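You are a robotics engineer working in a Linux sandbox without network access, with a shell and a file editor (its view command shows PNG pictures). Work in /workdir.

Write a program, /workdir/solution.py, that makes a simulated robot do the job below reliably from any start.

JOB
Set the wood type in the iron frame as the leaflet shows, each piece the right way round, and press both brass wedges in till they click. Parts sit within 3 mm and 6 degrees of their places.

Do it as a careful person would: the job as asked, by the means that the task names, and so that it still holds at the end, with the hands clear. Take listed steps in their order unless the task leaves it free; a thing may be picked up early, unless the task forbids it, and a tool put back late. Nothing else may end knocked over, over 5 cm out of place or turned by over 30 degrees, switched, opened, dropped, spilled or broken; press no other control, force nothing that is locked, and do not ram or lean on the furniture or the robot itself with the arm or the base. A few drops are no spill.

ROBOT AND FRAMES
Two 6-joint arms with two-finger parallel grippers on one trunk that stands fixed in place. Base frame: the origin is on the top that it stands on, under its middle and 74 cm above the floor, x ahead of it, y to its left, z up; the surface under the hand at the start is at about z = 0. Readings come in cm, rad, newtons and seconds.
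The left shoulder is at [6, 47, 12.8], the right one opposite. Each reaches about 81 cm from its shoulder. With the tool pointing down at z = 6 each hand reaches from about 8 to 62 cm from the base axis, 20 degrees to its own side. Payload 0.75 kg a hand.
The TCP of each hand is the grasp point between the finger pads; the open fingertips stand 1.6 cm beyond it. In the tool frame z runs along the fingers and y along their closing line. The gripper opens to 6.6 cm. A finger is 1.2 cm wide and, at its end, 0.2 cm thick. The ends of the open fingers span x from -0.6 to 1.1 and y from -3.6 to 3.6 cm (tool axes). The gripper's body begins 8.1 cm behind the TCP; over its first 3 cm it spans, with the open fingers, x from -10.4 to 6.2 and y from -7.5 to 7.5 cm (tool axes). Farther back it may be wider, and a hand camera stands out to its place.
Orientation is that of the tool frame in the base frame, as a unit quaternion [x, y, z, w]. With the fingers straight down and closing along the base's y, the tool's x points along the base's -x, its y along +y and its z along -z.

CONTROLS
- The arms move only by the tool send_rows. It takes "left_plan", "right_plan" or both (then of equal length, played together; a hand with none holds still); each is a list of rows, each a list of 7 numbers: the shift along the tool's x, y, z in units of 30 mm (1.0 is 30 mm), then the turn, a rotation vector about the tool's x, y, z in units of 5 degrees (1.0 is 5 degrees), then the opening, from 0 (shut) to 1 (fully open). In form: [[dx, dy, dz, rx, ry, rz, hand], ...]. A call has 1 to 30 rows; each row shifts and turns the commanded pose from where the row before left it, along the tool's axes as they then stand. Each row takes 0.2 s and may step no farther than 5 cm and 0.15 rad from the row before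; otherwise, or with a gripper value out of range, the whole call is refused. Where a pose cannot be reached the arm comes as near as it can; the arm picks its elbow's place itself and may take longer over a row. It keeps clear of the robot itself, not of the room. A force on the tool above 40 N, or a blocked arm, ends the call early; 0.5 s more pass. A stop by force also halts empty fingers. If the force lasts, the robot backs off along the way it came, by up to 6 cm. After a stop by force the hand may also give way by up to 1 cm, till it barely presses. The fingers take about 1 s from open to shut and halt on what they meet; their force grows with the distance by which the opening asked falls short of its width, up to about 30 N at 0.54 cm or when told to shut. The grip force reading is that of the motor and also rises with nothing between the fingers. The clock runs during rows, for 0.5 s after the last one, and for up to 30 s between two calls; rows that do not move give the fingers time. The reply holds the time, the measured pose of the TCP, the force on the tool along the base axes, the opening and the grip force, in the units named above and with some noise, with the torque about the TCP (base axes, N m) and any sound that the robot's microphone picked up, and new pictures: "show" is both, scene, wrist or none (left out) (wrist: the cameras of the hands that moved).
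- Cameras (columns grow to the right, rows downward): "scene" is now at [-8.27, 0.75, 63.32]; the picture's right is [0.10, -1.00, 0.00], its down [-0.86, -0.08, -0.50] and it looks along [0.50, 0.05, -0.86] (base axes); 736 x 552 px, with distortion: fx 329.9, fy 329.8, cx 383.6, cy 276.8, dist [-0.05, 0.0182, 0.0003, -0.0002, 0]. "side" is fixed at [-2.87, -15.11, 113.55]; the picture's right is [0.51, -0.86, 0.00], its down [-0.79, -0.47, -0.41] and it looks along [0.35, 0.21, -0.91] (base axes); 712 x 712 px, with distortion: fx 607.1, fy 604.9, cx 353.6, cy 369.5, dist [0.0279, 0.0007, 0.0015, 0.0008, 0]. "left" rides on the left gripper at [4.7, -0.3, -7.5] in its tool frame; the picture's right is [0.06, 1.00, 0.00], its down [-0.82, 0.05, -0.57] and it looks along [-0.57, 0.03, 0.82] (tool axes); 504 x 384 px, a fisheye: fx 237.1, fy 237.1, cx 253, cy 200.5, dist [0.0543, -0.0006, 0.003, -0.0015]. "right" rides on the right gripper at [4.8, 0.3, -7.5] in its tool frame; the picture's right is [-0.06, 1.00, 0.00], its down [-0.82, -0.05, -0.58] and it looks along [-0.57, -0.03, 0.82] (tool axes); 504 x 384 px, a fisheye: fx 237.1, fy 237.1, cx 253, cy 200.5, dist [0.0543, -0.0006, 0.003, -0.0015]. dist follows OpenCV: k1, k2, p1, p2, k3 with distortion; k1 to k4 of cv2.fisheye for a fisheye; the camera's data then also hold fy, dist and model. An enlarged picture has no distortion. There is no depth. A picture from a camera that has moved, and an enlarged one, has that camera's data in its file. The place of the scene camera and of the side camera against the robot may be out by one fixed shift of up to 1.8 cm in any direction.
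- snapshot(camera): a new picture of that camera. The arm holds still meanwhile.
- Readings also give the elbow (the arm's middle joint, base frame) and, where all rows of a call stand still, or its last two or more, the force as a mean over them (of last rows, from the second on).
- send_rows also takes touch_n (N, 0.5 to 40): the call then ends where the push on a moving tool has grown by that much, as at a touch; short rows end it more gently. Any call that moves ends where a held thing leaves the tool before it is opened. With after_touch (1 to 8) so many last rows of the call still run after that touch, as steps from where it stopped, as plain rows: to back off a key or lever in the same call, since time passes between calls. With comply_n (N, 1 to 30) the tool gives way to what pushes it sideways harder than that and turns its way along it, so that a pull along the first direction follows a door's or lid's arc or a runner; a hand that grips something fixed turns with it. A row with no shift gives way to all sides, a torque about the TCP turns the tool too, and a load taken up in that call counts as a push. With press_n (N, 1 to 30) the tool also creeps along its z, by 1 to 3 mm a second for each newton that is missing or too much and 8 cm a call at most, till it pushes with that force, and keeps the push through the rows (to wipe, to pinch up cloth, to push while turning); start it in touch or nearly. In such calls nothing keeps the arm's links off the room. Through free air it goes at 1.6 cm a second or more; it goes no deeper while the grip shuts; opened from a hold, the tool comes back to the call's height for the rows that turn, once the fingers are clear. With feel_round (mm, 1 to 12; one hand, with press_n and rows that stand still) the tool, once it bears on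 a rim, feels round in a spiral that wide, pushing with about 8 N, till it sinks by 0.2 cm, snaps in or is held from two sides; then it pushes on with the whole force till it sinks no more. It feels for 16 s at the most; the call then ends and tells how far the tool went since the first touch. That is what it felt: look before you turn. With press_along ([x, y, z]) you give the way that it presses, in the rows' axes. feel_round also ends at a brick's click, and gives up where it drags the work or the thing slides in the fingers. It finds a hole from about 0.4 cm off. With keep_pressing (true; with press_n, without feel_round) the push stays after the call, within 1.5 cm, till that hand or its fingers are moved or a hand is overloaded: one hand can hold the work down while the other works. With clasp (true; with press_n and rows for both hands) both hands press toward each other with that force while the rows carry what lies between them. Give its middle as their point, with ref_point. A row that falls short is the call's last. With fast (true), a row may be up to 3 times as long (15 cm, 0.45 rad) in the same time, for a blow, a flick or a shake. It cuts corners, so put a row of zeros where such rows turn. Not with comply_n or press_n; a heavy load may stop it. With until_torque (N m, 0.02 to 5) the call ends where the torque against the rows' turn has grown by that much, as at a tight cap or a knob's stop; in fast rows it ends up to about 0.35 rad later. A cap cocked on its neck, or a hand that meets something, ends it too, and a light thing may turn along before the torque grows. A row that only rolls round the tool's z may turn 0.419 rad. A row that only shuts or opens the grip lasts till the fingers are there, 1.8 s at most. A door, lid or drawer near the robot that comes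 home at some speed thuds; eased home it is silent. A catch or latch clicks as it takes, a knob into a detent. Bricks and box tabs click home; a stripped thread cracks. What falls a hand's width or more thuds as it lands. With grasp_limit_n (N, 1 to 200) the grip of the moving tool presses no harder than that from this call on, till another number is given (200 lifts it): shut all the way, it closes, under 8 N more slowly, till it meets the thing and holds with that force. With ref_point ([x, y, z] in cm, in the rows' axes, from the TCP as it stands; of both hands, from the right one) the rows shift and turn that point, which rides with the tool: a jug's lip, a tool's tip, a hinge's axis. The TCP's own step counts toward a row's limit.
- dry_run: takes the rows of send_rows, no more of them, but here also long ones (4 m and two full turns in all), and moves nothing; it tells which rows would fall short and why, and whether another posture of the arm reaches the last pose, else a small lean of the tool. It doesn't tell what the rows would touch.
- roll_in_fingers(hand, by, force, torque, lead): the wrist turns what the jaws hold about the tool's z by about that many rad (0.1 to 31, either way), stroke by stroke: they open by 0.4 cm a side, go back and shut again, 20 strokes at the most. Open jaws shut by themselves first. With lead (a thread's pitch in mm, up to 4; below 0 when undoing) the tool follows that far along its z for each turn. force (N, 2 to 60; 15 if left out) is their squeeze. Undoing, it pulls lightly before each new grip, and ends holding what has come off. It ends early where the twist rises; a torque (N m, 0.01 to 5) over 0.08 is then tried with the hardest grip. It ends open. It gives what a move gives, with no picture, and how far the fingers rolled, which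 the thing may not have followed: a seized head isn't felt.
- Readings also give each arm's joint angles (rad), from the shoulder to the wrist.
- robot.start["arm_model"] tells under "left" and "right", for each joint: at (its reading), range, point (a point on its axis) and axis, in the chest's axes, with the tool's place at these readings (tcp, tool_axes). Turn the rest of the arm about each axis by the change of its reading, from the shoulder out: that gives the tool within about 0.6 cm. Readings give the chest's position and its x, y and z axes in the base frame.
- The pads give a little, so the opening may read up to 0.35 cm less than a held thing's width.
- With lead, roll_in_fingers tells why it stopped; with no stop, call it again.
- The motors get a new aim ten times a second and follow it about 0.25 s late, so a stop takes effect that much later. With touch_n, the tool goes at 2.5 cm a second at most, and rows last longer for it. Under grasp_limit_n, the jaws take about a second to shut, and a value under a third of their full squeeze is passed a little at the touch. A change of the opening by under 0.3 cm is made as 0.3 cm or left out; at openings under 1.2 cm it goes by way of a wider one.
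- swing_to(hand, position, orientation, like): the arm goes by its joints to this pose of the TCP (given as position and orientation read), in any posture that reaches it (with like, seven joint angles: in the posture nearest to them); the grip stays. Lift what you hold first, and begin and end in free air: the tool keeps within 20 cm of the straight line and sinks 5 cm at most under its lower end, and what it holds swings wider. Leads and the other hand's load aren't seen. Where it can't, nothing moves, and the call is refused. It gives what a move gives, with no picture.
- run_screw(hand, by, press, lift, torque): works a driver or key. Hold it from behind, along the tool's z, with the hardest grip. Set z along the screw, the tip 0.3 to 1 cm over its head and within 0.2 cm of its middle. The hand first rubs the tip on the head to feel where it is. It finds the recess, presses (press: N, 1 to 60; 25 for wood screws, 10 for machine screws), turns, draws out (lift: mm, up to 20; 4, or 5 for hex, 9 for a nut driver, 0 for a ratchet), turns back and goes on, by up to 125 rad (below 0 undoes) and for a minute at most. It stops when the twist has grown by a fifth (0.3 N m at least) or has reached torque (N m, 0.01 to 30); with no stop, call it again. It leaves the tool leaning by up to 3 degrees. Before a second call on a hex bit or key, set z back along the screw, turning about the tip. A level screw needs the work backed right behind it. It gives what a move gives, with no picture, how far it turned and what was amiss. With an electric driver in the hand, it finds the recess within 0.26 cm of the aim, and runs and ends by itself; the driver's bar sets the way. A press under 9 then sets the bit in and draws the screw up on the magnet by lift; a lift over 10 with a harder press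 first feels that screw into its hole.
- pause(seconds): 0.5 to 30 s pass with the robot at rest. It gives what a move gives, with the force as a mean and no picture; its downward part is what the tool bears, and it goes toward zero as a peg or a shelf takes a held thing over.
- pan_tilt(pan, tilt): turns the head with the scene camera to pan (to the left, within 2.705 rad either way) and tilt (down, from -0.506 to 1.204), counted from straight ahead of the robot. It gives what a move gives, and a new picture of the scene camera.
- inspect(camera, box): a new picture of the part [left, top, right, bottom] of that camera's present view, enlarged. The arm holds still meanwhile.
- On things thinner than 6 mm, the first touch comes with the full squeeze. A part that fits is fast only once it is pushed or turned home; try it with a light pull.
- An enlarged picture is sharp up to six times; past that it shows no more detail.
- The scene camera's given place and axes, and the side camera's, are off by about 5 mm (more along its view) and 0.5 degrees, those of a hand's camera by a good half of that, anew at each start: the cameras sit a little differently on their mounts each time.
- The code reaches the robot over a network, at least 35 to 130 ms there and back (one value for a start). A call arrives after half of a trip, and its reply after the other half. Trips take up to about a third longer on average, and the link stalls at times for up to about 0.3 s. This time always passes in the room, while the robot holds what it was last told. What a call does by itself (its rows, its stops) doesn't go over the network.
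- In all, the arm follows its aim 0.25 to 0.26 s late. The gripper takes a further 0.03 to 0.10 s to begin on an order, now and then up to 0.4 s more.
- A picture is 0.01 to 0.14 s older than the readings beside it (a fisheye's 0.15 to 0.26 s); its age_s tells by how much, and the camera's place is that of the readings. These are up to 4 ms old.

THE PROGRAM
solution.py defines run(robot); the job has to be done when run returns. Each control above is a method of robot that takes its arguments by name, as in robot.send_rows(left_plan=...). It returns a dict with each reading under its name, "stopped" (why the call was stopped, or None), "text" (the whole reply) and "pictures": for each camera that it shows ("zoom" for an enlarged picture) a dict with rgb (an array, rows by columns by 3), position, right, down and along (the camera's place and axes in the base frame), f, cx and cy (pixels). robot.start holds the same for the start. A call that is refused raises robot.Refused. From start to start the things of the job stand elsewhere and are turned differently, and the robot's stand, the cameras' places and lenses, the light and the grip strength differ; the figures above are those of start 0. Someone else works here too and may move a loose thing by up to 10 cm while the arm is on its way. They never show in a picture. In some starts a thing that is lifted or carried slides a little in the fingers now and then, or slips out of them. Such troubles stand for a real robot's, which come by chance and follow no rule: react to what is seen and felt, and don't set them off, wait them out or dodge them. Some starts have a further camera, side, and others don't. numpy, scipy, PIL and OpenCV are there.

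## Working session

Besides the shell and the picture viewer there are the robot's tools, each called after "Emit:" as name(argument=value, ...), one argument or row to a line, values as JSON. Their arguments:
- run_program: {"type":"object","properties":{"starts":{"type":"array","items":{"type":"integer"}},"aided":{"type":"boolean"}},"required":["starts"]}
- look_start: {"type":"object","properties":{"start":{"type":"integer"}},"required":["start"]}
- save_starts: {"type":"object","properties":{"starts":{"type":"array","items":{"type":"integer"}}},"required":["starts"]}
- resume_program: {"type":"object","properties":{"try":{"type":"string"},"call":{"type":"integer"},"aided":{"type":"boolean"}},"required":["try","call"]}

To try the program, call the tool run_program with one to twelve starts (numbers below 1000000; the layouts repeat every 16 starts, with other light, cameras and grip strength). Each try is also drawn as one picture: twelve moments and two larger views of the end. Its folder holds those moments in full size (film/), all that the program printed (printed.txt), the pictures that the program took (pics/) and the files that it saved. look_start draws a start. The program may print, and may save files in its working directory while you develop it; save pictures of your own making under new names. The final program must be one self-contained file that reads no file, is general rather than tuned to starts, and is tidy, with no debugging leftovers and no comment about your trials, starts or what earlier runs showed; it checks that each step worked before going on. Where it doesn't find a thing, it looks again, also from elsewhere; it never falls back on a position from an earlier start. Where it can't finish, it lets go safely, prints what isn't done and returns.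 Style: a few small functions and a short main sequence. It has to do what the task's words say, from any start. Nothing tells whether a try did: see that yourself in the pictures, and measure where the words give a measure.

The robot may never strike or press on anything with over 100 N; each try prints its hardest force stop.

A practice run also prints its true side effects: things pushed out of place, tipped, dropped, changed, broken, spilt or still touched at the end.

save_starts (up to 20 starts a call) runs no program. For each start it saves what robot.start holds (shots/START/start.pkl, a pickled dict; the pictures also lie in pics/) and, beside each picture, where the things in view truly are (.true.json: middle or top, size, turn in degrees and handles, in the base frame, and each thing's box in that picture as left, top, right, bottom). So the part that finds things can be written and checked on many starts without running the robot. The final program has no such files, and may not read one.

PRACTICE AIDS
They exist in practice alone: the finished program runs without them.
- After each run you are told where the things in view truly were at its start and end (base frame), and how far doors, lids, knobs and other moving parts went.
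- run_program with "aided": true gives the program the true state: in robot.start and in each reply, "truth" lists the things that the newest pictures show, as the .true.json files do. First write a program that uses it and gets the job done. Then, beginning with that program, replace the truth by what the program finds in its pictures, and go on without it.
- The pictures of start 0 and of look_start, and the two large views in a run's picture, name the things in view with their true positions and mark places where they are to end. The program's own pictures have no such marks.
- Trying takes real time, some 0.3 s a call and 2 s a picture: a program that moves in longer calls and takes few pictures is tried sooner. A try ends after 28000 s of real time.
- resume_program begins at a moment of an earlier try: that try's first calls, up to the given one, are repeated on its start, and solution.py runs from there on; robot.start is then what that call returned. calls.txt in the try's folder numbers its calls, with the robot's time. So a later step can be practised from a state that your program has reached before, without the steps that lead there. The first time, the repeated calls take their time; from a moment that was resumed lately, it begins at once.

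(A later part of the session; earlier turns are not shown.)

```bash
cd /workdir && cat src/d_arm.py src/e_finding.py
```

```text
# ---------------------------------------------------------------- one arm

UPPER_ARM, FOREARM, HAND, BEND = math.hypot(5.955, 30), 30.0, 19.97, math.atan2(5.955, 30)
LOWEST = np.array([-2.0, -1.7, 0.45, -2.0, 0.3, -2.95])
HIGHEST = np.array([2.0, 1.15, 2.9, 2.0, 2.12, 2.95])
SLACK = np.array([4.5, 1.5, 2.5, 2.5, 2.5, 4]) / 1000  # a joint sticks, and is left alone, within this of its aim
ERROR_SPREAD = np.r_[[0.05] * 6, [1.0] * 3, [0.015] * 3, [0.1] * 3, [0.004] * 3]
DOWN = np.diag([-1.0, 1, -1])


class Trouble(Exception):
    """A step did not work out; it may be tried again."""


class Arm:
    """An arm with soft joints. Poses are those of the hand's axes, as they truly stand in the room.

    `errors` holds the joints' offsets, the base's shift and the hand's, as learnt from views of the frame."""

    def __init__(self, robot, side):
        self.robot, self.side = robot, side
        self.shoulder = np.array([6, 47 if side == 'left' else -47, 12.8])
        self.sightings, self.calibrated, self.bias = [], False, np.zeros((6, 2))
        self.set_errors(np.zeros(18))
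        self.take(robot.start)
        self.given_mount = inv(self.read_pose) @ View(robot.start['pictures'][side]).pose
        self.mount = inv(TIP) @ self.given_mount
        self.opening, self.parked, self.heard = FULL_WIDTH, False, []
        self.held, self.hold, self.first_hold = None, None, None
        self.command, self.aim, self.way, self.driven = None, self.joints, np.ones(6), np.zeros(6, bool)
        self.expected = self.joints

    def take(self, reply):
        turn = Rotation.from_quat(reply[self.side + '_orientation']).as_matrix()
        self.read_pose = pose(reply[self.side + '_position'], turn)
        self.joints = self.solve(self.read_pose)
        self.width, self.force = reply[self.side + '_width'], np.array(reply[self.side + '_force'])
        return reply

    def tool(self, q):
        """The TCP's pose as the motors would read it."""
        waist = rot('z', q[0])
        forearm = waist @ rot('y', q[1] + q[2])
        turn = forearm @ rot('z', q[3]) @ rot('y', q[4]) @ rot('z', q[5])
        return pose(self.elbow(q) + FOREARM * forearm[:, 2] + HAND * turn[:, 2], turn)

    def elbow(self, q):
        out, up = math.sin(q[1] + BEND), math.cos(q[1] + BEND)
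        return self.shoulder + UPPER_ARM * np.array([out * math.cos(q[0]), out * math.sin(q[0]), up])

    def solve(self, T):
        """The joints, elbow up, that `tool` turns into T; stretched out where T is too far."""
        x, y, z = T[:3, 3] - HAND * T[:3, 2] - self.shoulder
        cosine = (x * x + y * y + z * z - UPPER_ARM ** 2 - FOREARM ** 2) / (2 * UPPER_ARM * FOREARM)
        bend = math.acos(min(1, max(-1, cosine)))
        lift = math.atan2(math.hypot(x, y), z) - math.atan2(FOREARM * math.sin(bend), UPPER_ARM + FOREARM * cosine)
        M = (rot('z', math.atan2(y, x)) @ rot('y', lift + bend)).T @ T[:3, :3]
        return np.array([math.atan2(y, x), lift - BEND, bend + BEND, math.atan2(M[1, 2], M[0, 2]),
                         math.acos(min(1, max(-1, M[2, 2]))), math.atan2(M[2, 1], -M[2, 0])])

    def set_errors(self, errors):
        self.errors, self.base, self.tip = errors, twist(errors[6:12]), TIP @ twist(errors[12:])

    def hand(self, q):
        return self.base @ self.tool(q + self.errors[:6]) @ self.tip

    def joints_for(self, T):
        return self.solve(inv(self.base) @ T @ inv(self.tip)) - self.errors[:6]

    def reaches(self, q):
        return bool(((q > LOWEST) & (q < HIGHEST)).all())

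    @property
    def pose(self):
        return self.hand(self.joints)

    def line(self, start, end, step):
        """Joints along a straight, eased move, at most `step` cm apart."""
        A, B = self.tool(start), self.tool(end)
        turned = np.abs(end - start)
        length = max(np.linalg.norm(B[:3, 3] - A[:3, 3]) / step, (turned[0] + turned[3:].sum()) / min(0.09, step / 15))
        path = []
        for t in (1 - np.cos(np.linspace(0, np.pi, 2 + int(1.6 * length))[1:])) / 2:
            T = A + (B - A) * t
            T[:3, 2] = unit(T[:3, 2])
            path.append(np.r_[self.solve(T)[:5], start[5] + (end[5] - start[5]) * t])
        return path

    def lag(self, q):
        """How far each joint rests from its command after moving the way it last did."""
        forearm = math.sin(q[1] + q[2])
        load = (UPPER_ARM * math.sin(q[1] + BEND) + 18 * forearm) / 40
        sag = np.array([0, 2 + 17 * load, 10 * forearm, 0, 0, 0])
        friction = np.array([2.8, 3.5 + 12 * abs(load), 2 + 7.5 * abs(forearm), 3.7, 3.7, 3.7])
        return (sag - self.way * friction) / 1000 + self.bias[range(6), (self.way > 0).astype(int)]

    def steer(self, path, wrist_only):
        """Commands that make the joints follow a path; the wrist makes up for large joints that stay stuck."""
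        stuck = ((np.abs(np.array(path) - self.joints).max(0) < SLACK) | wrist_only) & (np.arange(6) < 3)
        commands, command, at = [], self.command, self.joints
        self.driven = np.zeros(6, bool)
        for q in path:
            wanted, q = self.hand(q)[:2, 3], np.where(stuck, self.joints, q)
            got = self.hand(q)[:2, 3]
            J = np.column_stack([self.hand(q + d)[:2, 3] - got for d in 1e-4 * np.eye(6)[3:5]]) / 1e-4
            q[3:5] += np.linalg.solve(J.T @ J + 10 * np.eye(2), J.T @ (wanted - got))
            moves = (np.abs(q - at) > SLACK) | (self.driven & ((q - at) * self.way > 0))
            self.way, at = np.where(moves, np.sign(q - at), self.way), np.where(moves, q, at)
            self.driven |= moves
            command = np.where(self.driven, at - self.lag(at), command)
            commands.append(command)
        self.expected = at
        return commands

    def follow(self, path, wrist_only=False, **options):
        """Send the rows for a path of joints, and return the last reply."""
        if self.command is None:
            self.anchor()
        commands = self.steer(path, wrist_only)
        poses = [self.tool(q) for q in [self.command] + commands]
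        units = np.r_[[3.0] * 3, [np.radians(5)] * 3]
        rows = [[*(untwist(inv(A) @ B) / units), self.opening / FULL_WIDTH] for A, B in zip(poses, poses[1:])]
        self.command, self.aim, self.parked = commands[-1], path[-1], False
        for first in range(0, len(rows), 30):
            reply = self.send(rows[first:first + 30], **options)
        return reply

    def send(self, rows, **options):
        try:
            reply = self.take(self.robot.send_rows(**{self.side + '_plan': rows}, show='none', **options))
        except self.robot.Refused as refusal:
            reply = {'stopped': refusal}
        self.heard.append(reply.get('heard') or '')
        if reply['stopped']:
            self.start_afresh()
            raise Trouble(f"the {self.side} arm was stopped: {reply['stopped']}")
        return reply

    def start_afresh(self):
        """Go on from where the arm is, not from where it was sent."""
        self.command, self.aim = None, self.joints

    def anchor(self):
        """Rows count from the commanded pose, so give the arm a command that is known."""
        self.command = self.joints - self.lag(self.joints)
        T = self.tool(self.command)
        self.take(self.robot.swing_to(hand=self.side, position=list(T[:3, 3]),
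                                      orientation=list(Rotation.from_matrix(T[:3, :3]).as_quat())))

    def glide(self, *poses, step=0.6, **options):
        """Go straight through poses, whatever is touched on the way."""
        path = [self.aim]
        for q in map(self.joints_for, poses):
            q[5] = path[-1][5] + wrap(q[5] - path[-1][5])
            path += self.line(path[-1], q, step)
        return self.follow(path[1:], **options)

    def settle(self):
        """In free air, correct till the hand is where it was sent; small misses are left to the wrist."""
        for _ in range(4):
            missed = np.where(self.driven, self.joints - self.expected, 0)
            side = range(6), (self.way > 0).astype(int)
            self.bias[side] = np.clip(self.bias[side] + 0.5 * missed, -0.008, 0.008)
            self.driven[:] = False
            trace('settle', self.side, self.miss(), missed * 1000)  #D
            aside, high = np.linalg.norm(self.miss()[:2]), abs(self.miss()[2])
            if aside < 0.1 and high < 0.22:
                break
            self.follow([self.aim] * 2, wrist_only=aside < 0.3 and high < 0.22)

    def miss(self):
        """How far the fingertips are from where they were sent."""
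        return self.pose[:3, 3] - self.hand(self.aim)[:3, 3]

    def set_fingers(self, opening):
        self.opening = float(np.clip(opening, 0, FULL_WIDTH))
        return self.send([[0] * 6 + [self.opening / FULL_WIDTH]] * 3)

    def look(self, box=None):
        """A view from the hand; it also holds the joints from which it was taken, and what the fingers may hide."""
        reply = self.robot.inspect(camera=self.side, box=box) if box else self.robot.snapshot(camera=self.side)
        view = View(reply['pictures']['zoom' if box else self.side])
        view.joints = self.solve(view.pose @ inv(self.given_mount))
        view.fingers = [(finger_cover(round(self.width, 1)), inv(self.mount))]
        return view

    def camera(self, view):
        return self.hand(view.joints) @ self.mount

    def note(self, joints, fit):
        """Keep a sighting of the frame: the joints, the hand's pose in the frame's axes, and how far to trust it."""
        seen = inv(fit.pose) @ inv(self.mount)
        lever = np.kron(np.eye(2), seen[:3, :3])
        lever[:3, 3:] = np.cross(seen[:3, 3], seen[:3, :3].T).T
        spread = np.linalg.inv(0.3 * fit.information + 1e-3 * np.eye(6))
        spread += lever @ np.diag([0.05] * 3 + [0.003] * 3) ** 2 @ lever.T
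        self.sightings.append((joints, seen, np.linalg.inv(np.linalg.cholesky(spread))))

    def learn(self, frame):
        """Fit `errors` to all sightings of the frame."""
        def misfit(errors):
            self.set_errors(errors)
            return np.concatenate([weights @ untwist(seen @ inv(self.hand(q)) @ frame)
                                   for q, seen, weights in self.sightings] + [errors / ERROR_SPREAD])

        self.set_errors(least_squares(misfit, self.errors, loss='soft_l1', f_scale=2, x_scale=ERROR_SPREAD, max_nfev=8).x)
# ---------------------------------------------------------------- finding things on the table

# Typical looks of the materials against the mat: red over green, green over blue, and brightness.
LOOKS = {TABLE: [(0, 0, 0), (0.02, 0.01, -0.7)], STONE: [(0.18, 0.1, 0.35)], IRON: [(0.16, 0.04, -0.7)],
         WOOD: [(0.28, 0.28, -0.7), (0.35, 0.37, -0.2), (0.41, 0.47, 0), (0.33, 0.36, 0.4)],
         DARK_WOOD: [(0.33, 0.17, -0.85), (0.42, 0.25, -0.65), (0.49, 0.33, -0.45)],
         BLUE_INK: [(0.15, -0.16, -0.67)], RED_INK: [(1.2, 0.03, -0.4), (0.8, 0.12, -0.3)],
         BRASS: [(0.27, 0.8, -0.7), (0.43, 1.07, -0.4), (0.3, 0.65, 0.5)],
         GLARE: [(0.18, 0.32, 0.2), (0.12, 0.23, 0.35), (0.15, 0.3, 0.65)]}
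# What it counts when a material (row) is expected and another (column) is seen.
AGREEMENT = np.array([[0, 0, 0, 0, 0, 0, 0, 0, 0],
                      [-1, 1, -0.5, 0, 0, 0, 0, 0, 0.3],
                      [-1, -1, 1, 0, 0, 0.5, 0, 0, -1],
                      [-1, -0.7, -0.6, 1, 0.6, -0.4, -0.4, -0.2, 1],
                      [-1, -1, -0.6, 0.3, 1, -0.5, -0.5, -0.5, -0.5],
                      [-1, -1, 0, -0.4, -0.2, 1, -0.5, -0.5, -0.5],
                      [-1, -1, -1, -0.4, -0.2, -0.5, 1, -0.5, -0.5],
                      [-1, -0.1, -0.6, 0, -0.5, -0.5, -0.5, 1, 0.9]], np.float32)
UPRIGHT = np.eye(3)
ON_SIDE = [rot('x', np.pi / 2), rot('x', -np.pi / 2)]
ON_FLANK = [rot('y', np.pi / 2), rot('y', -np.pi / 2)]
UPSIDE_DOWN = rot('x', np.pi)
USUAL_RESTS = dict(block=[UPRIGHT], strip=[UPRIGHT], stick=[UPRIGHT], wedge=[ON_SIDE[0], UPRIGHT])
OTHER_RESTS = dict(block=[*ON_SIDE, *ON_FLANK, UPSIDE_DOWN], strip=[ON_SIDE[0], UPSIDE_DOWN], stick=[ON_SIDE[0]],
                   wedge=[ON_FLANK[0], UPSIDE_DOWN])


def hues(tones):
    return np.stack([tones[..., 0] - tones[..., 1], tones[..., 1] - tones[..., 2], tones.mean(-1)], -1)


def material_chances(view, pixels):
    """For a 2-d array of pixels, the chance of each material."""
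    every = hues(view.tones[::4, ::4]).reshape(-1, 3)
    warmth = every[:, 0] + every[:, 1]
    mat = np.median(every[warmth < np.percentile(warmth, 8) + 0.05], axis=0)
    seen = hues(view.sample(pixels)) - mat
    distances = np.stack([np.min([np.linalg.norm((seen - look) * (1, 1, 0.13), axis=-1) for look in LOOKS[m]], 0)
                          for m in range(UNKNOWN)], -1)
    chances = np.exp((distances.min(-1, keepdims=True) - distances) / 0.02)
    return chances / chances.sum(-1, keepdims=True)


def resting(piece, rest, x, y, yaw, floor=0.0):
    return pose((x, y, floor + np.abs(rest[2]) @ piece.size / 2), rot('z', yaw) @ rest)


def rest_spread(T, slide, lift, tilt, turn):
    """A `spread` for Fit of a thing that lies flat at pose T."""
    up = np.abs(T[2, :3]).round()
    return np.r_[slide + (lift - slide) * up, tilt + (turn - tilt) * up]


def levelled(T):
    """T turned the least so that one of its axes is plumb."""
    up = np.where(np.abs(T[2, :3]) == np.abs(T[2, :3]).max(), np.sign(T[2, :3]), 0)
    return pose(T[:3, 3], Rotation.from_rotvec(np.cross(T[:3, :3] @ up, (0, 0, 1))).as_matrix() @ T[:3, :3])


def likeliest(view, camera, shape, T, others):
    """The few poses, slid and turned a little from T on a level, at which a view best shows the shape's edges."""
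    steps = np.array(list(product(range(-8, 9), range(-8, 9), range(-3, 4))))
    poses = twist(0.1 * np.c_[steps[:, :2], np.zeros((len(steps), 3)), steps[:, 2] / shape.radius])
    poses = inv(camera) @ pose(T[:3, 3]) @ poses @ pose(turn=T[:3, :3])
    scores = Edges(view, shape, inv(camera) @ T, others).scores(poses, 1.5)
    for _ in range(3):
        best = scores.argmax()
        scores[np.abs(steps - steps[best])[:, :2].max(1) < 2] = -1
        yield poses[best]


def fit_resting(view, camera, piece, poses, others=(), doubt=None, lift=0.03):
    """Fit a piece that lies flat near one of some poses; it is turned half round if that fits better by `doubt`."""
    spread = rest_spread(poses[0], 0.3, lift, 0.003, 0.1)

    def best_fit(turn):
        turned = [pose(T[:3, 3], rot('z', turn) @ T[:3, :3]) for T in poses]
        starts = [inv(camera) @ turned[0]] + [P for T in turned for P in likeliest(view, camera, piece.shape, T, others)]
        return max((Fit(view, piece.shape, T, spread, others, reaches=(4, 3, 2, 2)) for T in starts), key=lambda fit: fit.merit)

    best = best_fit(0)
    if doubt is not None and not (piece.symmetric and abs(poses[0][2, 2]) > 0.5):
        turned = best_fit(np.pi)
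        trace('      merits', piece.name, best.merit, turned.merit)  #D
        best = turned if turned.merit > best.merit + doubt else best
    return levelled(camera @ best.pose), best


def fit_askew(view, camera, piece, T, chart, others):
    """Fit a piece that may lie tilted, propped on something, near pose T."""
    along = np.array([0, 0.07, -0.07] if piece.long else [0, 0.2, -0.2, 0.4, -0.4])
    level = np.flatnonzero(np.abs(T[2, :3]) < 0.7)
    fits = []
    for axis, tilt, height in [(axis, *more) for axis in level
                               for more in product(along if axis else 1.5 * along, (0, -0.6, 0.6))]:
        start = chart.match(piece.shape, [raised(T, height) @ pose(turn=rot('xyz'[axis], tilt))])[2]
        fits.append(Fit(view, piece.shape, inv(camera) @ start, [0.3] * 3 + [0.1, *[0.4 / piece.size[0]] * 2], others))
    best = max(fits, key=lambda fit: fit.merit)
    return camera @ best.pose, best


class Chart:
    """What a view shows of the table between two corners, laid out flat at `scale` cells a centimetre."""

    def __init__(self, view, camera, low, high, scale, level=1.0):
        self.eye, self.low, self.scale, self.level = camera[:3, 3], np.array(low, float), scale, level
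        xs, ys = (np.arange(a, b, 1 / scale) for a, b in zip(low, high))
        self.places = np.stack(np.meshgrid(xs, ys, [level]), -1)[:, :, 0]
        points = apply(inv(camera), self.places)
        pixels = view.project(points)
        self.seen = view.shows(pixels, 1) & (points[..., 2] > 0)
        self.seen &= np.isinf(cast(view.fingers, unit(points.reshape(-1, 3)))[0]).reshape(self.seen.shape)
        self.chances = (material_chances(view, pixels) * self.seen[..., None]).astype(np.float32)

    def paint(self, shape, T):
        """A picture of the shape's materials, and the cell of its corner."""
        outlines = []
        for solid in shape.solids if apply(inv(T), self.eye)[2] > shape.middle[2] else shape.solids[::-1]:
            way = apply(T, solid.corners) - self.eye
            places = self.eye[:2] + way[:, :2] * (self.level - self.eye[2]) / np.minimum(way[:, 2:], -0.5)
            outlines.append((cv2.convexHull(((places - self.low) * self.scale * 16).astype(np.int32))[:, 0], solid.material))
        corners = np.vstack([outline for outline, _ in outlines]) // 16
        corner, size = corners.min(0), np.ptp(corners, axis=0) + 2
        picture = np.zeros(size[::-1] * 3, np.uint8)
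        for outline, material in outlines:
            cv2.fillConvexPoly(picture, (outline - 16 * corner) * 3 + 16, material, shift=4)
        return picture[1::3, 1::3], corner

    def compare(self, bodies):
        """For each cell, how far off the first of some bodies is, and how well its material agrees with the view."""
        rays = unit(self.places.reshape(-1, 3) - self.eye)
        depth, material, _ = cast([(shape, pose(-self.eye) @ T) for shape, T in bodies], rays)
        return depth.reshape(self.seen.shape), (AGREEMENT[material].reshape(self.chances.shape) * self.chances).sum(-1)

    def blank(self, bodies):
        """Blank out what known bodies account for."""
        depth, agreement = self.compare(bodies)
        covered, cell = np.isfinite(depth), np.ones((3, 3))
        odd = cv2.morphologyEx((covered & (agreement < 0.25)).astype(np.uint8), cv2.MORPH_OPEN, cell)
        self.chances[cv2.dilate(covered.astype(np.uint8), cell) > odd] = 0
        return self

    def match(self, shape, poses):
        """Slide the shape over the chart in each pose; the best area of agreement, its share of the shape, the pose."""
        gains, best = self.chances @ AGREEMENT.T, (0.0, 0.0, poses[0])
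        for T in poses:
            picture, corner = self.paint(shape, T)
            if (np.array(picture.shape) > self.seen.shape).any():
                continue
            total = sum(cv2.matchTemplate(np.ascontiguousarray(gains[..., m]), (picture == m).astype(np.float32), cv2.TM_CCORR)
                        for m in {solid.material for solid in shape.solids})
            _, gain, _, at = cv2.minMaxLoc(total)
            if gain / self.scale ** 2 > best[0]:
                under = self.chances[at[1]:at[1] + picture.shape[0], at[0]:at[0] + picture.shape[1]][picture > 0]
                share = gain / max(under.sum(), 0.65 * len(under))
                best = gain / self.scale ** 2, share, pose((*((at - corner) / self.scale), 0)) @ T
        return best

    def match_piece(self, piece, rests, floor=0.0):
        """`match` for a piece at any turn, done once more near the best find."""
        x, y = self.places.mean((0, 1))[:2]
        step = np.radians(3 if piece.long else 12)
        poses = [resting(piece, rest, x, y, yaw, floor) for rest in rests
                 for yaw in np.arange(0, np.pi if piece.symmetric and abs(rest[2, 2]) > 0.5 else 2 * np.pi, step)]
        T = self.match(piece.shape, poses)[2]
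        return self.match(piece.shape, [pose(T[:3, 3], rot('z', a * step) @ T[:3, :3]) for a in np.linspace(-0.5, 0.5, 5)])

    def coloured_area(self):
        return self.chances[..., WOOD:].sum() / self.scale ** 2

    def blobs(self):
        """The corners of each patch that has the colours of pieces, and how much of its rim is mat."""
        coloured = (self.chances[..., WOOD:].sum(-1) > 0.5).astype(np.uint8)
        count, labels = cv2.connectedComponents(cv2.morphologyEx(coloured, cv2.MORPH_CLOSE, np.ones((3, 3))))
        for patch in (labels == k for k in range(1, count)):
            rim = (cv2.dilate(patch.astype(np.uint8), np.ones((7, 7))) > 0) & ~patch
            if 3 < patch.sum() / self.scale ** 2 < 250 and self.seen[rim].all():
                places = self.places[patch][:, :2]
                yield places.min(0), places.max(0), self.chances[rim][:, TABLE].mean()
```

```bash
cd /workdir && cat src/f_bench.py src/g_planning.py
```

```text
# ---------------------------------------------------------------- the table and what stands on it

PANS, HEAD_TILT = (0.0, 0.6, -0.6), 1.0
MAP_LOW, MAP_HIGH, MAP_SCALE = (-10, -85), (85, 85), 3
CARD_SLOPE, CARD_HEIGHT, CLUTTER_HEIGHT = 3.0, 28.0, 2.5
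FRAME_BOXES = np.array([(solid.corners.min(0), solid.corners.max(0)) for solid in FRAME.solids])


class Bench:
    """All that is known of the table: the frame's pose, the pieces, and the heights of what is in the way."""

    def __init__(self, robot):
        self.robot, self.pieces = robot, leaflet_pieces()
        self.arms = [Arm(robot, side) for side in ('left', 'right')]
        self.frame, self.heights, self.mat, self.done = None, None, None, set()

    def known(self, but=None):
        """The frame and the pieces that have been found, as (shape, pose)."""
        return [(FRAME, self.frame)] + [(p.shape, p.pose) for p in self.pieces if p.pose is not None and p is not but]

    def bodies(self, camera, but=None, frame=False):
        """What the known pieces may hide, and the frame if asked for, as (shape, pose) in a camera's axes."""
        known = [(p.cover, p.pose) for p in self.pieces if p.pose is not None and p is not but]
        return [(shape, inv(camera) @ T) for shape, T in known + [(FRAME, self.frame)] * frame]

    def on_stone(self, point, margin=0.0):
        low, high = FRAME_BOXES[0]
        xy = apply(inv(self.frame), (*point[:2], 0))[:2]
        return bool(((xy > low[:2] - margin) & (xy < high[:2] + margin)).all())

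    def lies_flat(self, piece):
        """Whether a piece lies level on the table or on the stone."""
        foot = apply(piece.pose, piece.hull)[:, 2].min()
        return np.abs(piece.pose[2, :3]).max() > 0.999 and min(abs(foot), abs(foot - STONE_TOP)) < 0.35

    def is_set(self, piece):
        """Whether a piece stands in the frame the right way round, near enough to be pushed to its place."""
        if piece.pose is None:
            return False
        at = inv(self.frame) @ piece.pose
        low, high = np.sort([piece.seat[:3, 3] * (1, 1, 0) + (0, 0, piece.goal[2, 3]), piece.goal[:3, 3]], axis=0)
        slack = np.array([0.9, 0.9, 0.35])
        turn = wrap(yaw_of(at) - yaw_of(piece.goal), np.pi if piece.symmetric else 2 * np.pi)
        return bool(at[2, 2] > 0.99 and abs(turn) < 0.2 and ((at[:3, 3] > low - slack) & (at[:3, 3] < high + slack)).all())

    def sits_true(self, piece):
        """Whether a piece is within 3 mm and 6 degrees of its place; a stick, hardly seen, is held by its neighbours."""
        if not self.is_set(piece):
            return False
        off = inv(piece.goal) @ inv(self.frame) @ piece.pose
        return piece.kind == 'stick' or (np.hypot(*off[:2, 3]) < 0.3 and abs(wrap(yaw_of(off), np.pi)) < np.radians(6))

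    def scene_view(self, pan):
        """A view from the head, and the camera's pose as the frame in it tells."""
        view = View(self.robot.pan_tilt(pan=pan, tilt=HEAD_TILT)['pictures']['scene'])
        frame = self.frame
        if frame is None:
            turns = [flat(35, 0, STONE_TOP, yaw) for yaw in np.radians(np.arange(-135, -44, 3))]
            frame = Chart(view, view.pose, (5, -60), (70, 60), 2, level=STONE_TOP).match(FRAME, turns)[2]
        fit = search(view, FRAME, inv(view.pose) @ frame, 0.03, [1.5, 1.5, 1.5, 0.015, 0.015, 0.03], self.bodies(view.pose))
        trace('scene', pan, fit.share)  #D
        if fit.share < 0.5:
            return view, view.pose
        if self.frame is None:
            seen = view.pose @ fit.pose
            self.frame = flat(*seen[:2, 3], STONE_TOP, yaw_of(seen))
        return view, self.frame @ inv(fit.pose)

    def zoom(self, view, camera, low, high):
        corners = [(x, y, z) for x in (low[0], high[0]) for y in (low[1], high[1]) for z in (0, 3)]
        box = view.box_round(apply(inv(camera), corners), 0.2)
        return View(self.robot.inspect(camera='scene', box=box)['pictures']['zoom'])

    def map_table(self):
        """Find the frame, and map the cards, which lean back from their feet, and the other clutter."""
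        for pan in PANS + PANS[:1]:
            view, camera = self.scene_view(pan)
            if self.frame is not None and pan == 0:
                break
        if self.frame is None:
            raise Trouble('the iron frame was not found')
        chart = Chart(view, camera, MAP_LOW, MAP_HIGH, MAP_SCALE).blank(self.known())

        def broad(cells, size):
            return cv2.morphologyEx(cells.astype(np.uint8), cv2.MORPH_OPEN, np.ones((int(size * MAP_SCALE) | 1,) * 2)) > 0

        clutter = broad(chart.chances[..., STONE:].sum(-1) > 0.5, 6.5)
        cards = clutter & broad(chart.chances[..., STONE] > 0.5, 1.5) & (chart.places[..., 0] > 30)
        behind = np.cumsum(np.maximum.accumulate(cards, axis=1), axis=1) / MAP_SCALE
        self.heights = np.maximum(np.minimum(behind * CARD_SLOPE, CARD_HEIGHT), clutter * CLUTTER_HEIGHT)
        places = chart.places[broad(chart.chances[..., TABLE] > 0.5, 3)][:, :2]
        self.mat = places.min(0), places.max(0)

    def check_frame(self):
        """Forget the pose of any piece that should be in the frame and is not seen there; returns the close-up."""
        view, camera = self.scene_view(0)
        corners = apply(self.frame, FRAME.corners)[:, :2]
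        low, high = corners.min(0), corners.max(0)
        view = self.zoom(view, camera, low, high)
        fit = Fit(view, FRAME, inv(camera) @ self.frame, [0.5] * 3 + [0.008] * 3, self.bodies(camera))
        camera, shares = self.frame @ inv(fit.pose), {}
        trace('check', fit.share, fit.count)  #D
        keep('frame', fit.pose)  #D
        for piece in sorted(filter(self.is_set, self.pieces), key=lambda piece: piece.kind == 'stick'):
            others = [(shape, inv(camera) @ T) for shape, T in self.known(but=piece)]
            piece.pose, seen = fit_resting(view, camera, piece, [piece.pose], others, doubt=0.15)
            shares[piece] = seen.share
            keep('piece', piece.name, seen.pose)  #D
        chart = Chart(view, camera, low, high, 7, level=STONE_TOP + BODY)
        depth, agreement = chart.compare(self.known())
        for piece, share in shares.items():
            shown = np.isfinite(depth) & (chart.compare([(piece.shape, piece.pose)])[0] == depth)
            trace('   check', piece.name, share, agreement[shown].mean(), untwist(inv(piece.goal) @ inv(self.frame) @ piece.pose) * [1, 1, 1, 57, 57, 57])  #D
            if agreement[shown].sum() <= (1 - share) * shown.sum():
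                piece.pose = None
        return view, camera, low, high

    def survey(self):
        """Find all pieces that are not in their places, from as many sides as it takes."""
        close_ups = [self.check_frame()]
        for piece in self.pieces:
            piece.pose = piece.pose if self.is_set(piece) else None
        self.recognise(*close_ups[0], [USUAL_RESTS], 0.68)
        for pan in PANS:
            if self.missing():
                close_ups += self.scan(*self.scene_view(pan))
        for needed, close_up in product((0.6, 0.45), close_ups):
            self.recognise(*close_up, [USUAL_RESTS, OTHER_RESTS], needed)

    def scan(self, view, camera):
        """Try each patch of colour in a view for missing pieces that lie as usual; returns the close-ups."""
        close_ups, blobs = [], Chart(view, camera, MAP_LOW, MAP_HIGH, MAP_SCALE).blank(self.known()).blobs()
        for low, high, on_mat in sorted(blobs, key=lambda blob: -blob[2]):
            middle, low, high = (low + high) / 2, low - 2.5, high + 2.5
            known = any(p.pose is not None and np.linalg.norm(p.pose[:2, 3] - middle) < 1.2 for p in self.pieces)
            on_table = (middle > self.mat[0] + 1).all() and (middle < self.mat[1] - 1).all()
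            if self.missing() and on_table and not known and (on_mat > 0.25 or self.on_stone(middle, 3)):
                close_ups.append((view if view.fingers else self.zoom(view, camera, low, high), camera, low, high))
                self.recognise(*close_ups[-1], [USUAL_RESTS], 0.68)
        return close_ups

    def missing(self):
        return [piece for piece in self.pieces if piece.pose is None]

    def recognise(self, view, camera, low, high, rests, needed):
        """Give a pose to each missing piece that an enlarged view shows between two corners."""
        chart = Chart(view, camera, low, high, 7).blank(self.known())
        floor = STONE_TOP * self.on_stone((low + high) / 2)
        while self.missing() and chart.coloured_area() > 4:
            fitting = [p for p in self.missing() if not p.long or max(high - low) > 18]
            for group in ([p for p in fitting if p.long], [p for p in fitting if not p.long]):
                finds = [(*chart.match_piece(p, [r for table in rests for r in table[p.kind]], floor), p) for p in group]
                finds.sort(key=lambda find: -find[0])
                trace('match', [(p.name, round(area, 1), round(share, 2)) for area, share, _, p in finds[:2]])  #D
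                if finds and finds[0][1] > needed:
                    break
            else:
                return
            _, _, T, piece = finds[0]
            T = fit_resting(view, camera, piece, [T], self.bodies(camera, frame=True), doubt=0)[0]
            piece.pose = self.propped(piece, T, camera[:3, 3])
            chart.blank([(piece.shape, piece.pose)])

    def propped(self, piece, T, eye):
        """The pose T, brought nearer along the line of sight till the piece is not sunk into anything else."""
        core, obstacles = piece.hull * np.maximum(0.2, 1 - 0.8 / piece.size), self.obstacles(but=piece)
        for height in np.arange(0, 2.5, 0.2):
            P = pose((eye - T[:3, 3]) * height / (eye[2] - T[2, 3])) @ T
            if self.clearance(apply(P, core), obstacles) > 0:
                return P
        return T

    def obstacles(self, but=None):
        """The frame's bars and the pieces as boxes: the inverse of each pose, and half of each size."""
        boxes = [(self.frame @ pose((low + high) / 2), (high - low) / 2) for low, high in FRAME_BOXES]
        boxes += [(p.pose, p.size / 2) for p in self.pieces if p.pose is not None and p is not but]
        return np.array([inv(T) for T, _ in boxes]), np.array([half for _, half in boxes])

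    def clearance(self, points, obstacles):
        """The least distance of points from the table and the boxes on it."""
        low = points[points[:, 2] < 8]
        if not len(low):
            return 3.0
        local = np.einsum('kij,nj->kni', obstacles[0][:, :3, :3], low) + obstacles[0][:, None, :3, 3]
        return min(low[:, 2].min(), (np.abs(local) - obstacles[1][:, None]).max(-1).min())

    def in_the_open(self, points):
        """Whether points keep off the cards, the clutter, the sides of the table and the robot's trunk and bases."""
        cells = np.clip((points[:, :2] - MAP_LOW) * MAP_SCALE, 0, np.array(self.heights.shape[::-1]) - 1).astype(int)
        z, heights = points[:, 2], self.heights[cells[:, 1], cells[:, 0]]
        from_trunk = np.hypot(points[:, 0], points[:, 1])
        from_base = np.hypot(points[:, 0] - 6, np.abs(points[:, 1]) - 47)
        return not (((heights > 0) & (z < heights + 0.5)) | (points[:, 1] < self.mat[0][1]) | (points[:, 1] > self.mat[1][1] + 5)
                    | (from_trunk < np.where(z < 4, 5.5, 4)) | ((from_base < 8.5) & (z < 16))).any()

    def allows(self, arm, q, opening, obstacles, finger_gap=0.12, load=None):
        """Whether the arm may stand at these joints; `load` holds points of a carried piece, in the hand's axes."""
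        if not arm.reaches(q):
            return False
        T = arm.hand(q)
        fingers, body = (apply(T, points) for points in hand_points(round(opening, 1)))
        if load is not None:
            fingers = np.vstack([fingers, apply(T, load)])
        forearm = np.linspace(apply(T, (0, 0, -HAND)), arm.elbow(q), 6)
        return (self.in_the_open(np.vstack([fingers, body, forearm - (0, 0, 4)])) and np.hypot(*forearm[:, :2].T).min() > 9
                and self.clearance(fingers, obstacles) > finger_gap and self.clearance(body, obstacles) > 0.8)
# ---------------------------------------------------------------- choosing grips and routes

CARRY_HEIGHT = 7.0  # of the fingertips over the table
MOST_MOVES = 8  # of one piece
RELAY_COST = 2.8  # of an extra move, on the scale of `strain`
HALF_TURN = flat(0, 0, 0, np.pi)
Move = namedtuple('Move', 'cost arm grip opening target final')


def grip_pose(point, closing, approach):
    return pose(point, np.column_stack([np.cross(closing, approach), closing, approach]))


def grip_width(piece, grip):
    return np.abs(grip[:3, 1]) @ piece.size


def lean_of(T):
    return math.acos(np.clip(-T[2, 2], -1, 1))


def plumb(T):
    """The hand's pose T turned about its closing line till the fingers point down."""
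    return grip_pose(T[:3, 3], unit(T[:3, 1] * (1, 1, 0)), (0, 0, -1))


def carry_height(piece):
    return CARRY_HEIGHT + 2 * bool(piece and piece.long)


def carried(T, piece=None):
    return raised(T, max(2.0, carry_height(piece) - T[2, 3]))


def setting_grips(piece):
    """The hand's poses, in the piece's axes, that leave room to set the piece in the frame."""
    if piece.kind == 'wedge':
        for side, lean in product((1, -1), np.radians([0, 20, -20, 40, -40, 45, -45])):
            grip = grip_pose((0, 0, 0.3), (side, 0, 0), rot('x', lean) @ (0, 0, -1))
            if grip[2, 0] > -0.4:
                yield grip
        return
    height = dict(stick=0.55, strip=1.3, block=1.15)[piece.kind] - piece.size[2] / 2
    for side, lean, x in product((1, -1), np.radians([0, 11, -11, 22, -22, 33, -33]), (0, 3, -3) if piece.long else (0,)):
        yield grip_pose((x, 0, height + 0.5 * abs(math.sin(lean))), (0, side, 0), rot('y', lean) @ (0, 0, -1))


def loose_grips(piece):
    """The hand's poses, in the piece's axes, for moving the piece on the table or rolling it onto another face."""
    for axis, side, quarter, lean in product(range(3), (1, -1), range(4), (0, 19, 38, 52, 71)):
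        approach = rot('xyz'[axis], np.radians(90 * quarter + lean)) @ np.eye(3)[axis - 1]
        for x in (0, 3, -3, 6, -6) if piece.long else (0,):
            if piece.size[axis] < 5.5:
                yield grip_pose((x, 0, 0), side * np.eye(3)[axis], approach)


def strain(arm, T):
    """A cost for leaning the hand and stretching the arm."""
    return 2 * lean_of(T) + 12 * max(0, 1.2 - arm.joints_for(T)[2]) ** 2


def wariness(piece, arm, grip):
    """A cost for an arm, and more so for a grip, that has failed with the piece before."""
    return sum(0.5 + np.allclose(move.grip, grip) for move in piece.failed if move.arm is arm)


def room_for(bench, arm, T, opening, obstacles, gap=0.12):
    """Whether the hand can come down to pose T with this opening."""
    if abs(T[2, 1]) > 0.45 or lean_of(T) > 0.95 or not arm.reaches(arm.joints_for(T)):
        return False
    return all(bench.allows(arm, arm.joints_for(P), opening, obstacles, gap) for P in (T, raised(T, 1.5), carried(T)))


def opening_for(bench, arm, T, width, obstacles):
    """The widest useful opening with which the hand can come down to T, if any."""
    for spare in (1.6, 1.0, 0.6):
        if room_for(bench, arm, T, min(FULL_WIDTH, width + spare), obstacles):
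            return min(FULL_WIDTH, width + spare)
    return None


def ways_in(bench, piece, obstacles):
    """(cost, arm, grip, seat) for all the ways in which a hand can set the piece."""
    ways = []
    for arm, grip, turn in product(bench.arms, setting_grips(piece), [np.eye(4), HALF_TURN][:1 + piece.symmetric]):
        T = bench.frame @ piece.seat @ turn @ grip
        spare = abs(arm.joints_for(T)[5]) < 2.8 and arm.joints_for(T)[2] > 0.62
        if spare and room_for(bench, arm, T, grip_width(piece, grip) + 0.4, obstacles, gap=-0.1):
            ways.append((strain(arm, T) + 0.2 * abs(grip[0, 3]) + wariness(piece, arm, grip), arm, grip, piece.seat @ turn))
    return sorted(ways, key=lambda way: way[0])


def direct_move(bench, piece, at, ways, obstacles):
    """The best move that takes the piece from pose `at` into the frame, if any."""
    moves = []
    for cost, arm, grip, seat in ways:
        if moves and cost > min(move.cost for move in moves):
            break
        T = at @ grip
        opening = opening_for(bench, arm, T, grip_width(piece, grip), obstacles)
        if opening:
            roll = abs(arm.joints_for(T)[5] - arm.joints_for(bench.frame @ seat @ grip)[5])
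            cost += 0.3 * strain(arm, T) + 0.05 * roll + 0.5 * (grip_width(piece, grip) + 1.6 - opening)
            moves.append(Move(cost, arm, grip, opening, seat, True))
    return min(moves, key=lambda move: move.cost, default=None)


def free_poses(bench, piece, rest, obstacles):
    """Poses on a given face, with room all round, on the open table; those near the frame first."""
    spots = sorted(product(np.arange(14, 45, 5), np.arange(-44, 45, 4)),
                   key=lambda spot: np.linalg.norm(spot - bench.frame[:2, 3] + (6, 0)))
    halo = np.vstack([piece.hull + shift for shift in np.r_[np.eye(3), -np.eye(3)] * 2.5])
    for (x, y), yaw in product(spots, np.radians([0, 90, 180, 270, 45, 135, 225, 315])):
        T = resting(piece, rest, x, y, yaw)
        points = apply(T, halo) * (1, 1, 0) + (0, 0, 1)
        if bench.in_the_open(points) and bench.clearance(points, obstacles) > 0.3:
            yield T


def quarter_turns(T):
    return int(round(1 - T[2, 2]))


def relay_move(bench, piece, ways, obstacles):
    """The best move to a free spot from which the piece can go into the frame, or that turns it nearer to upright."""
    holds = []
    for arm, grip in product(bench.arms, loose_grips(piece)):
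        opening = opening_for(bench, arm, piece.pose @ grip, grip_width(piece, grip), obstacles)
        if opening:
            cost = strain(arm, piece.pose @ grip) + 0.2 * abs(grip[0, 3]) + wariness(piece, arm, grip)
            holds.append((cost - 0.5 * (opening - grip_width(piece, grip)), arm, grip, opening))
    holds.sort(key=lambda hold: hold[0])
    now = levelled(piece.pose)[:3, :3]
    rests = [now] + [UPRIGHT] * (quarter_turns(now) == 1) + (ON_FLANK + ON_SIDE) * (quarter_turns(now) == 2)
    for rest in rests:
        moves = []
        for T in islice(free_poses(bench, piece, rest, obstacles), 500):
            onward = direct_move(bench, piece, T, ways, obstacles)
            if onward or quarter_turns(rest) < quarter_turns(now):
                for cost, arm, grip, opening in holds:
                    if room_for(bench, arm, T @ grip, grip_width(piece, grip) + 1.0, obstacles):
                        cost += strain(arm, T @ grip) + (onward.cost if onward else 5) + 0.01 * len(moves)
                        moves.append(Move(cost, arm, grip, opening, T, False))
                        break
            if len(moves) > 25:
                break
        if moves:
            return min(moves, key=lambda move: move.cost)
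    return None


def next_move(bench, piece):
    """Straight into the frame, unless that can't be done or strains the arm much more than going by way of the table."""
    obstacles = bench.obstacles(but=piece)
    ways = ways_in(bench, piece, obstacles)
    move = direct_move(bench, piece, piece.pose, ways, obstacles)
    if move is None or (move.cost > RELAY_COST and piece.moves < 2):
        relay = relay_move(bench, piece, ways, obstacles)
        move = relay if move is None or (relay and relay.cost + RELAY_COST < move.cost) else move
    if move is None:
        raise Trouble(f'no hand can get at the {piece.name}')
    return move


def route(bench, arm, end):
    """Joints along a free way to the joints `end`, if there is one."""
    start, obstacles = arm.aim, bench.obstacles(but=arm.held)
    load = apply(arm.hold, arm.held.hull) if arm.held else None
    opening = arm.width if arm.held else max(arm.width, arm.opening)

    def lifted(q, by):
        return np.r_[arm.joints_for(raised(arm.hand(q), by))[:5], q[5]]

    def over(x, y, z, q):
        return np.r_[arm.joints_for(pose((x, y, z), DOWN))[:5], q[5]]

    def length(stops):
        return sum(len(arm.line(a, b, 4)) + 3 for a, b in zip([start] + stops, stops + [end]))

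    def detours():
        yield []
        yield from ([lifted(start, by), lifted(end, by)] for by in (2, 5))
        spots = list(product((20, 28, 36), np.sign(arm.shoulder[1]) * np.arange(0, 51, 10), (9, 15)))
        yield from sorted(([over(*spot, (start + end) / 2)] for spot in spots), key=length)
        yield from sorted(([over(*spot, start), over(*spot, end)] for spot in spots), key=length)

    near = 0.05 + np.array([0.5 * (arm.hand(q)[2, 3] > CARRY_HEIGHT - 0.5) for q in (start, end)]).min()
    for stops in detours():
        path = [q for a, b in zip([start] + stops, stops + [end]) for q in arm.line(a, b, 3)]
        inner = [q for q in path if min(np.abs(q - start).max(), np.abs(q - end).max()) > 0.04]
        if all(bench.allows(arm, q, opening, obstacles, near, load) for q in inner):
            trace('route', arm.side, len(stops), len(path))  #D
            return path
    return None
```

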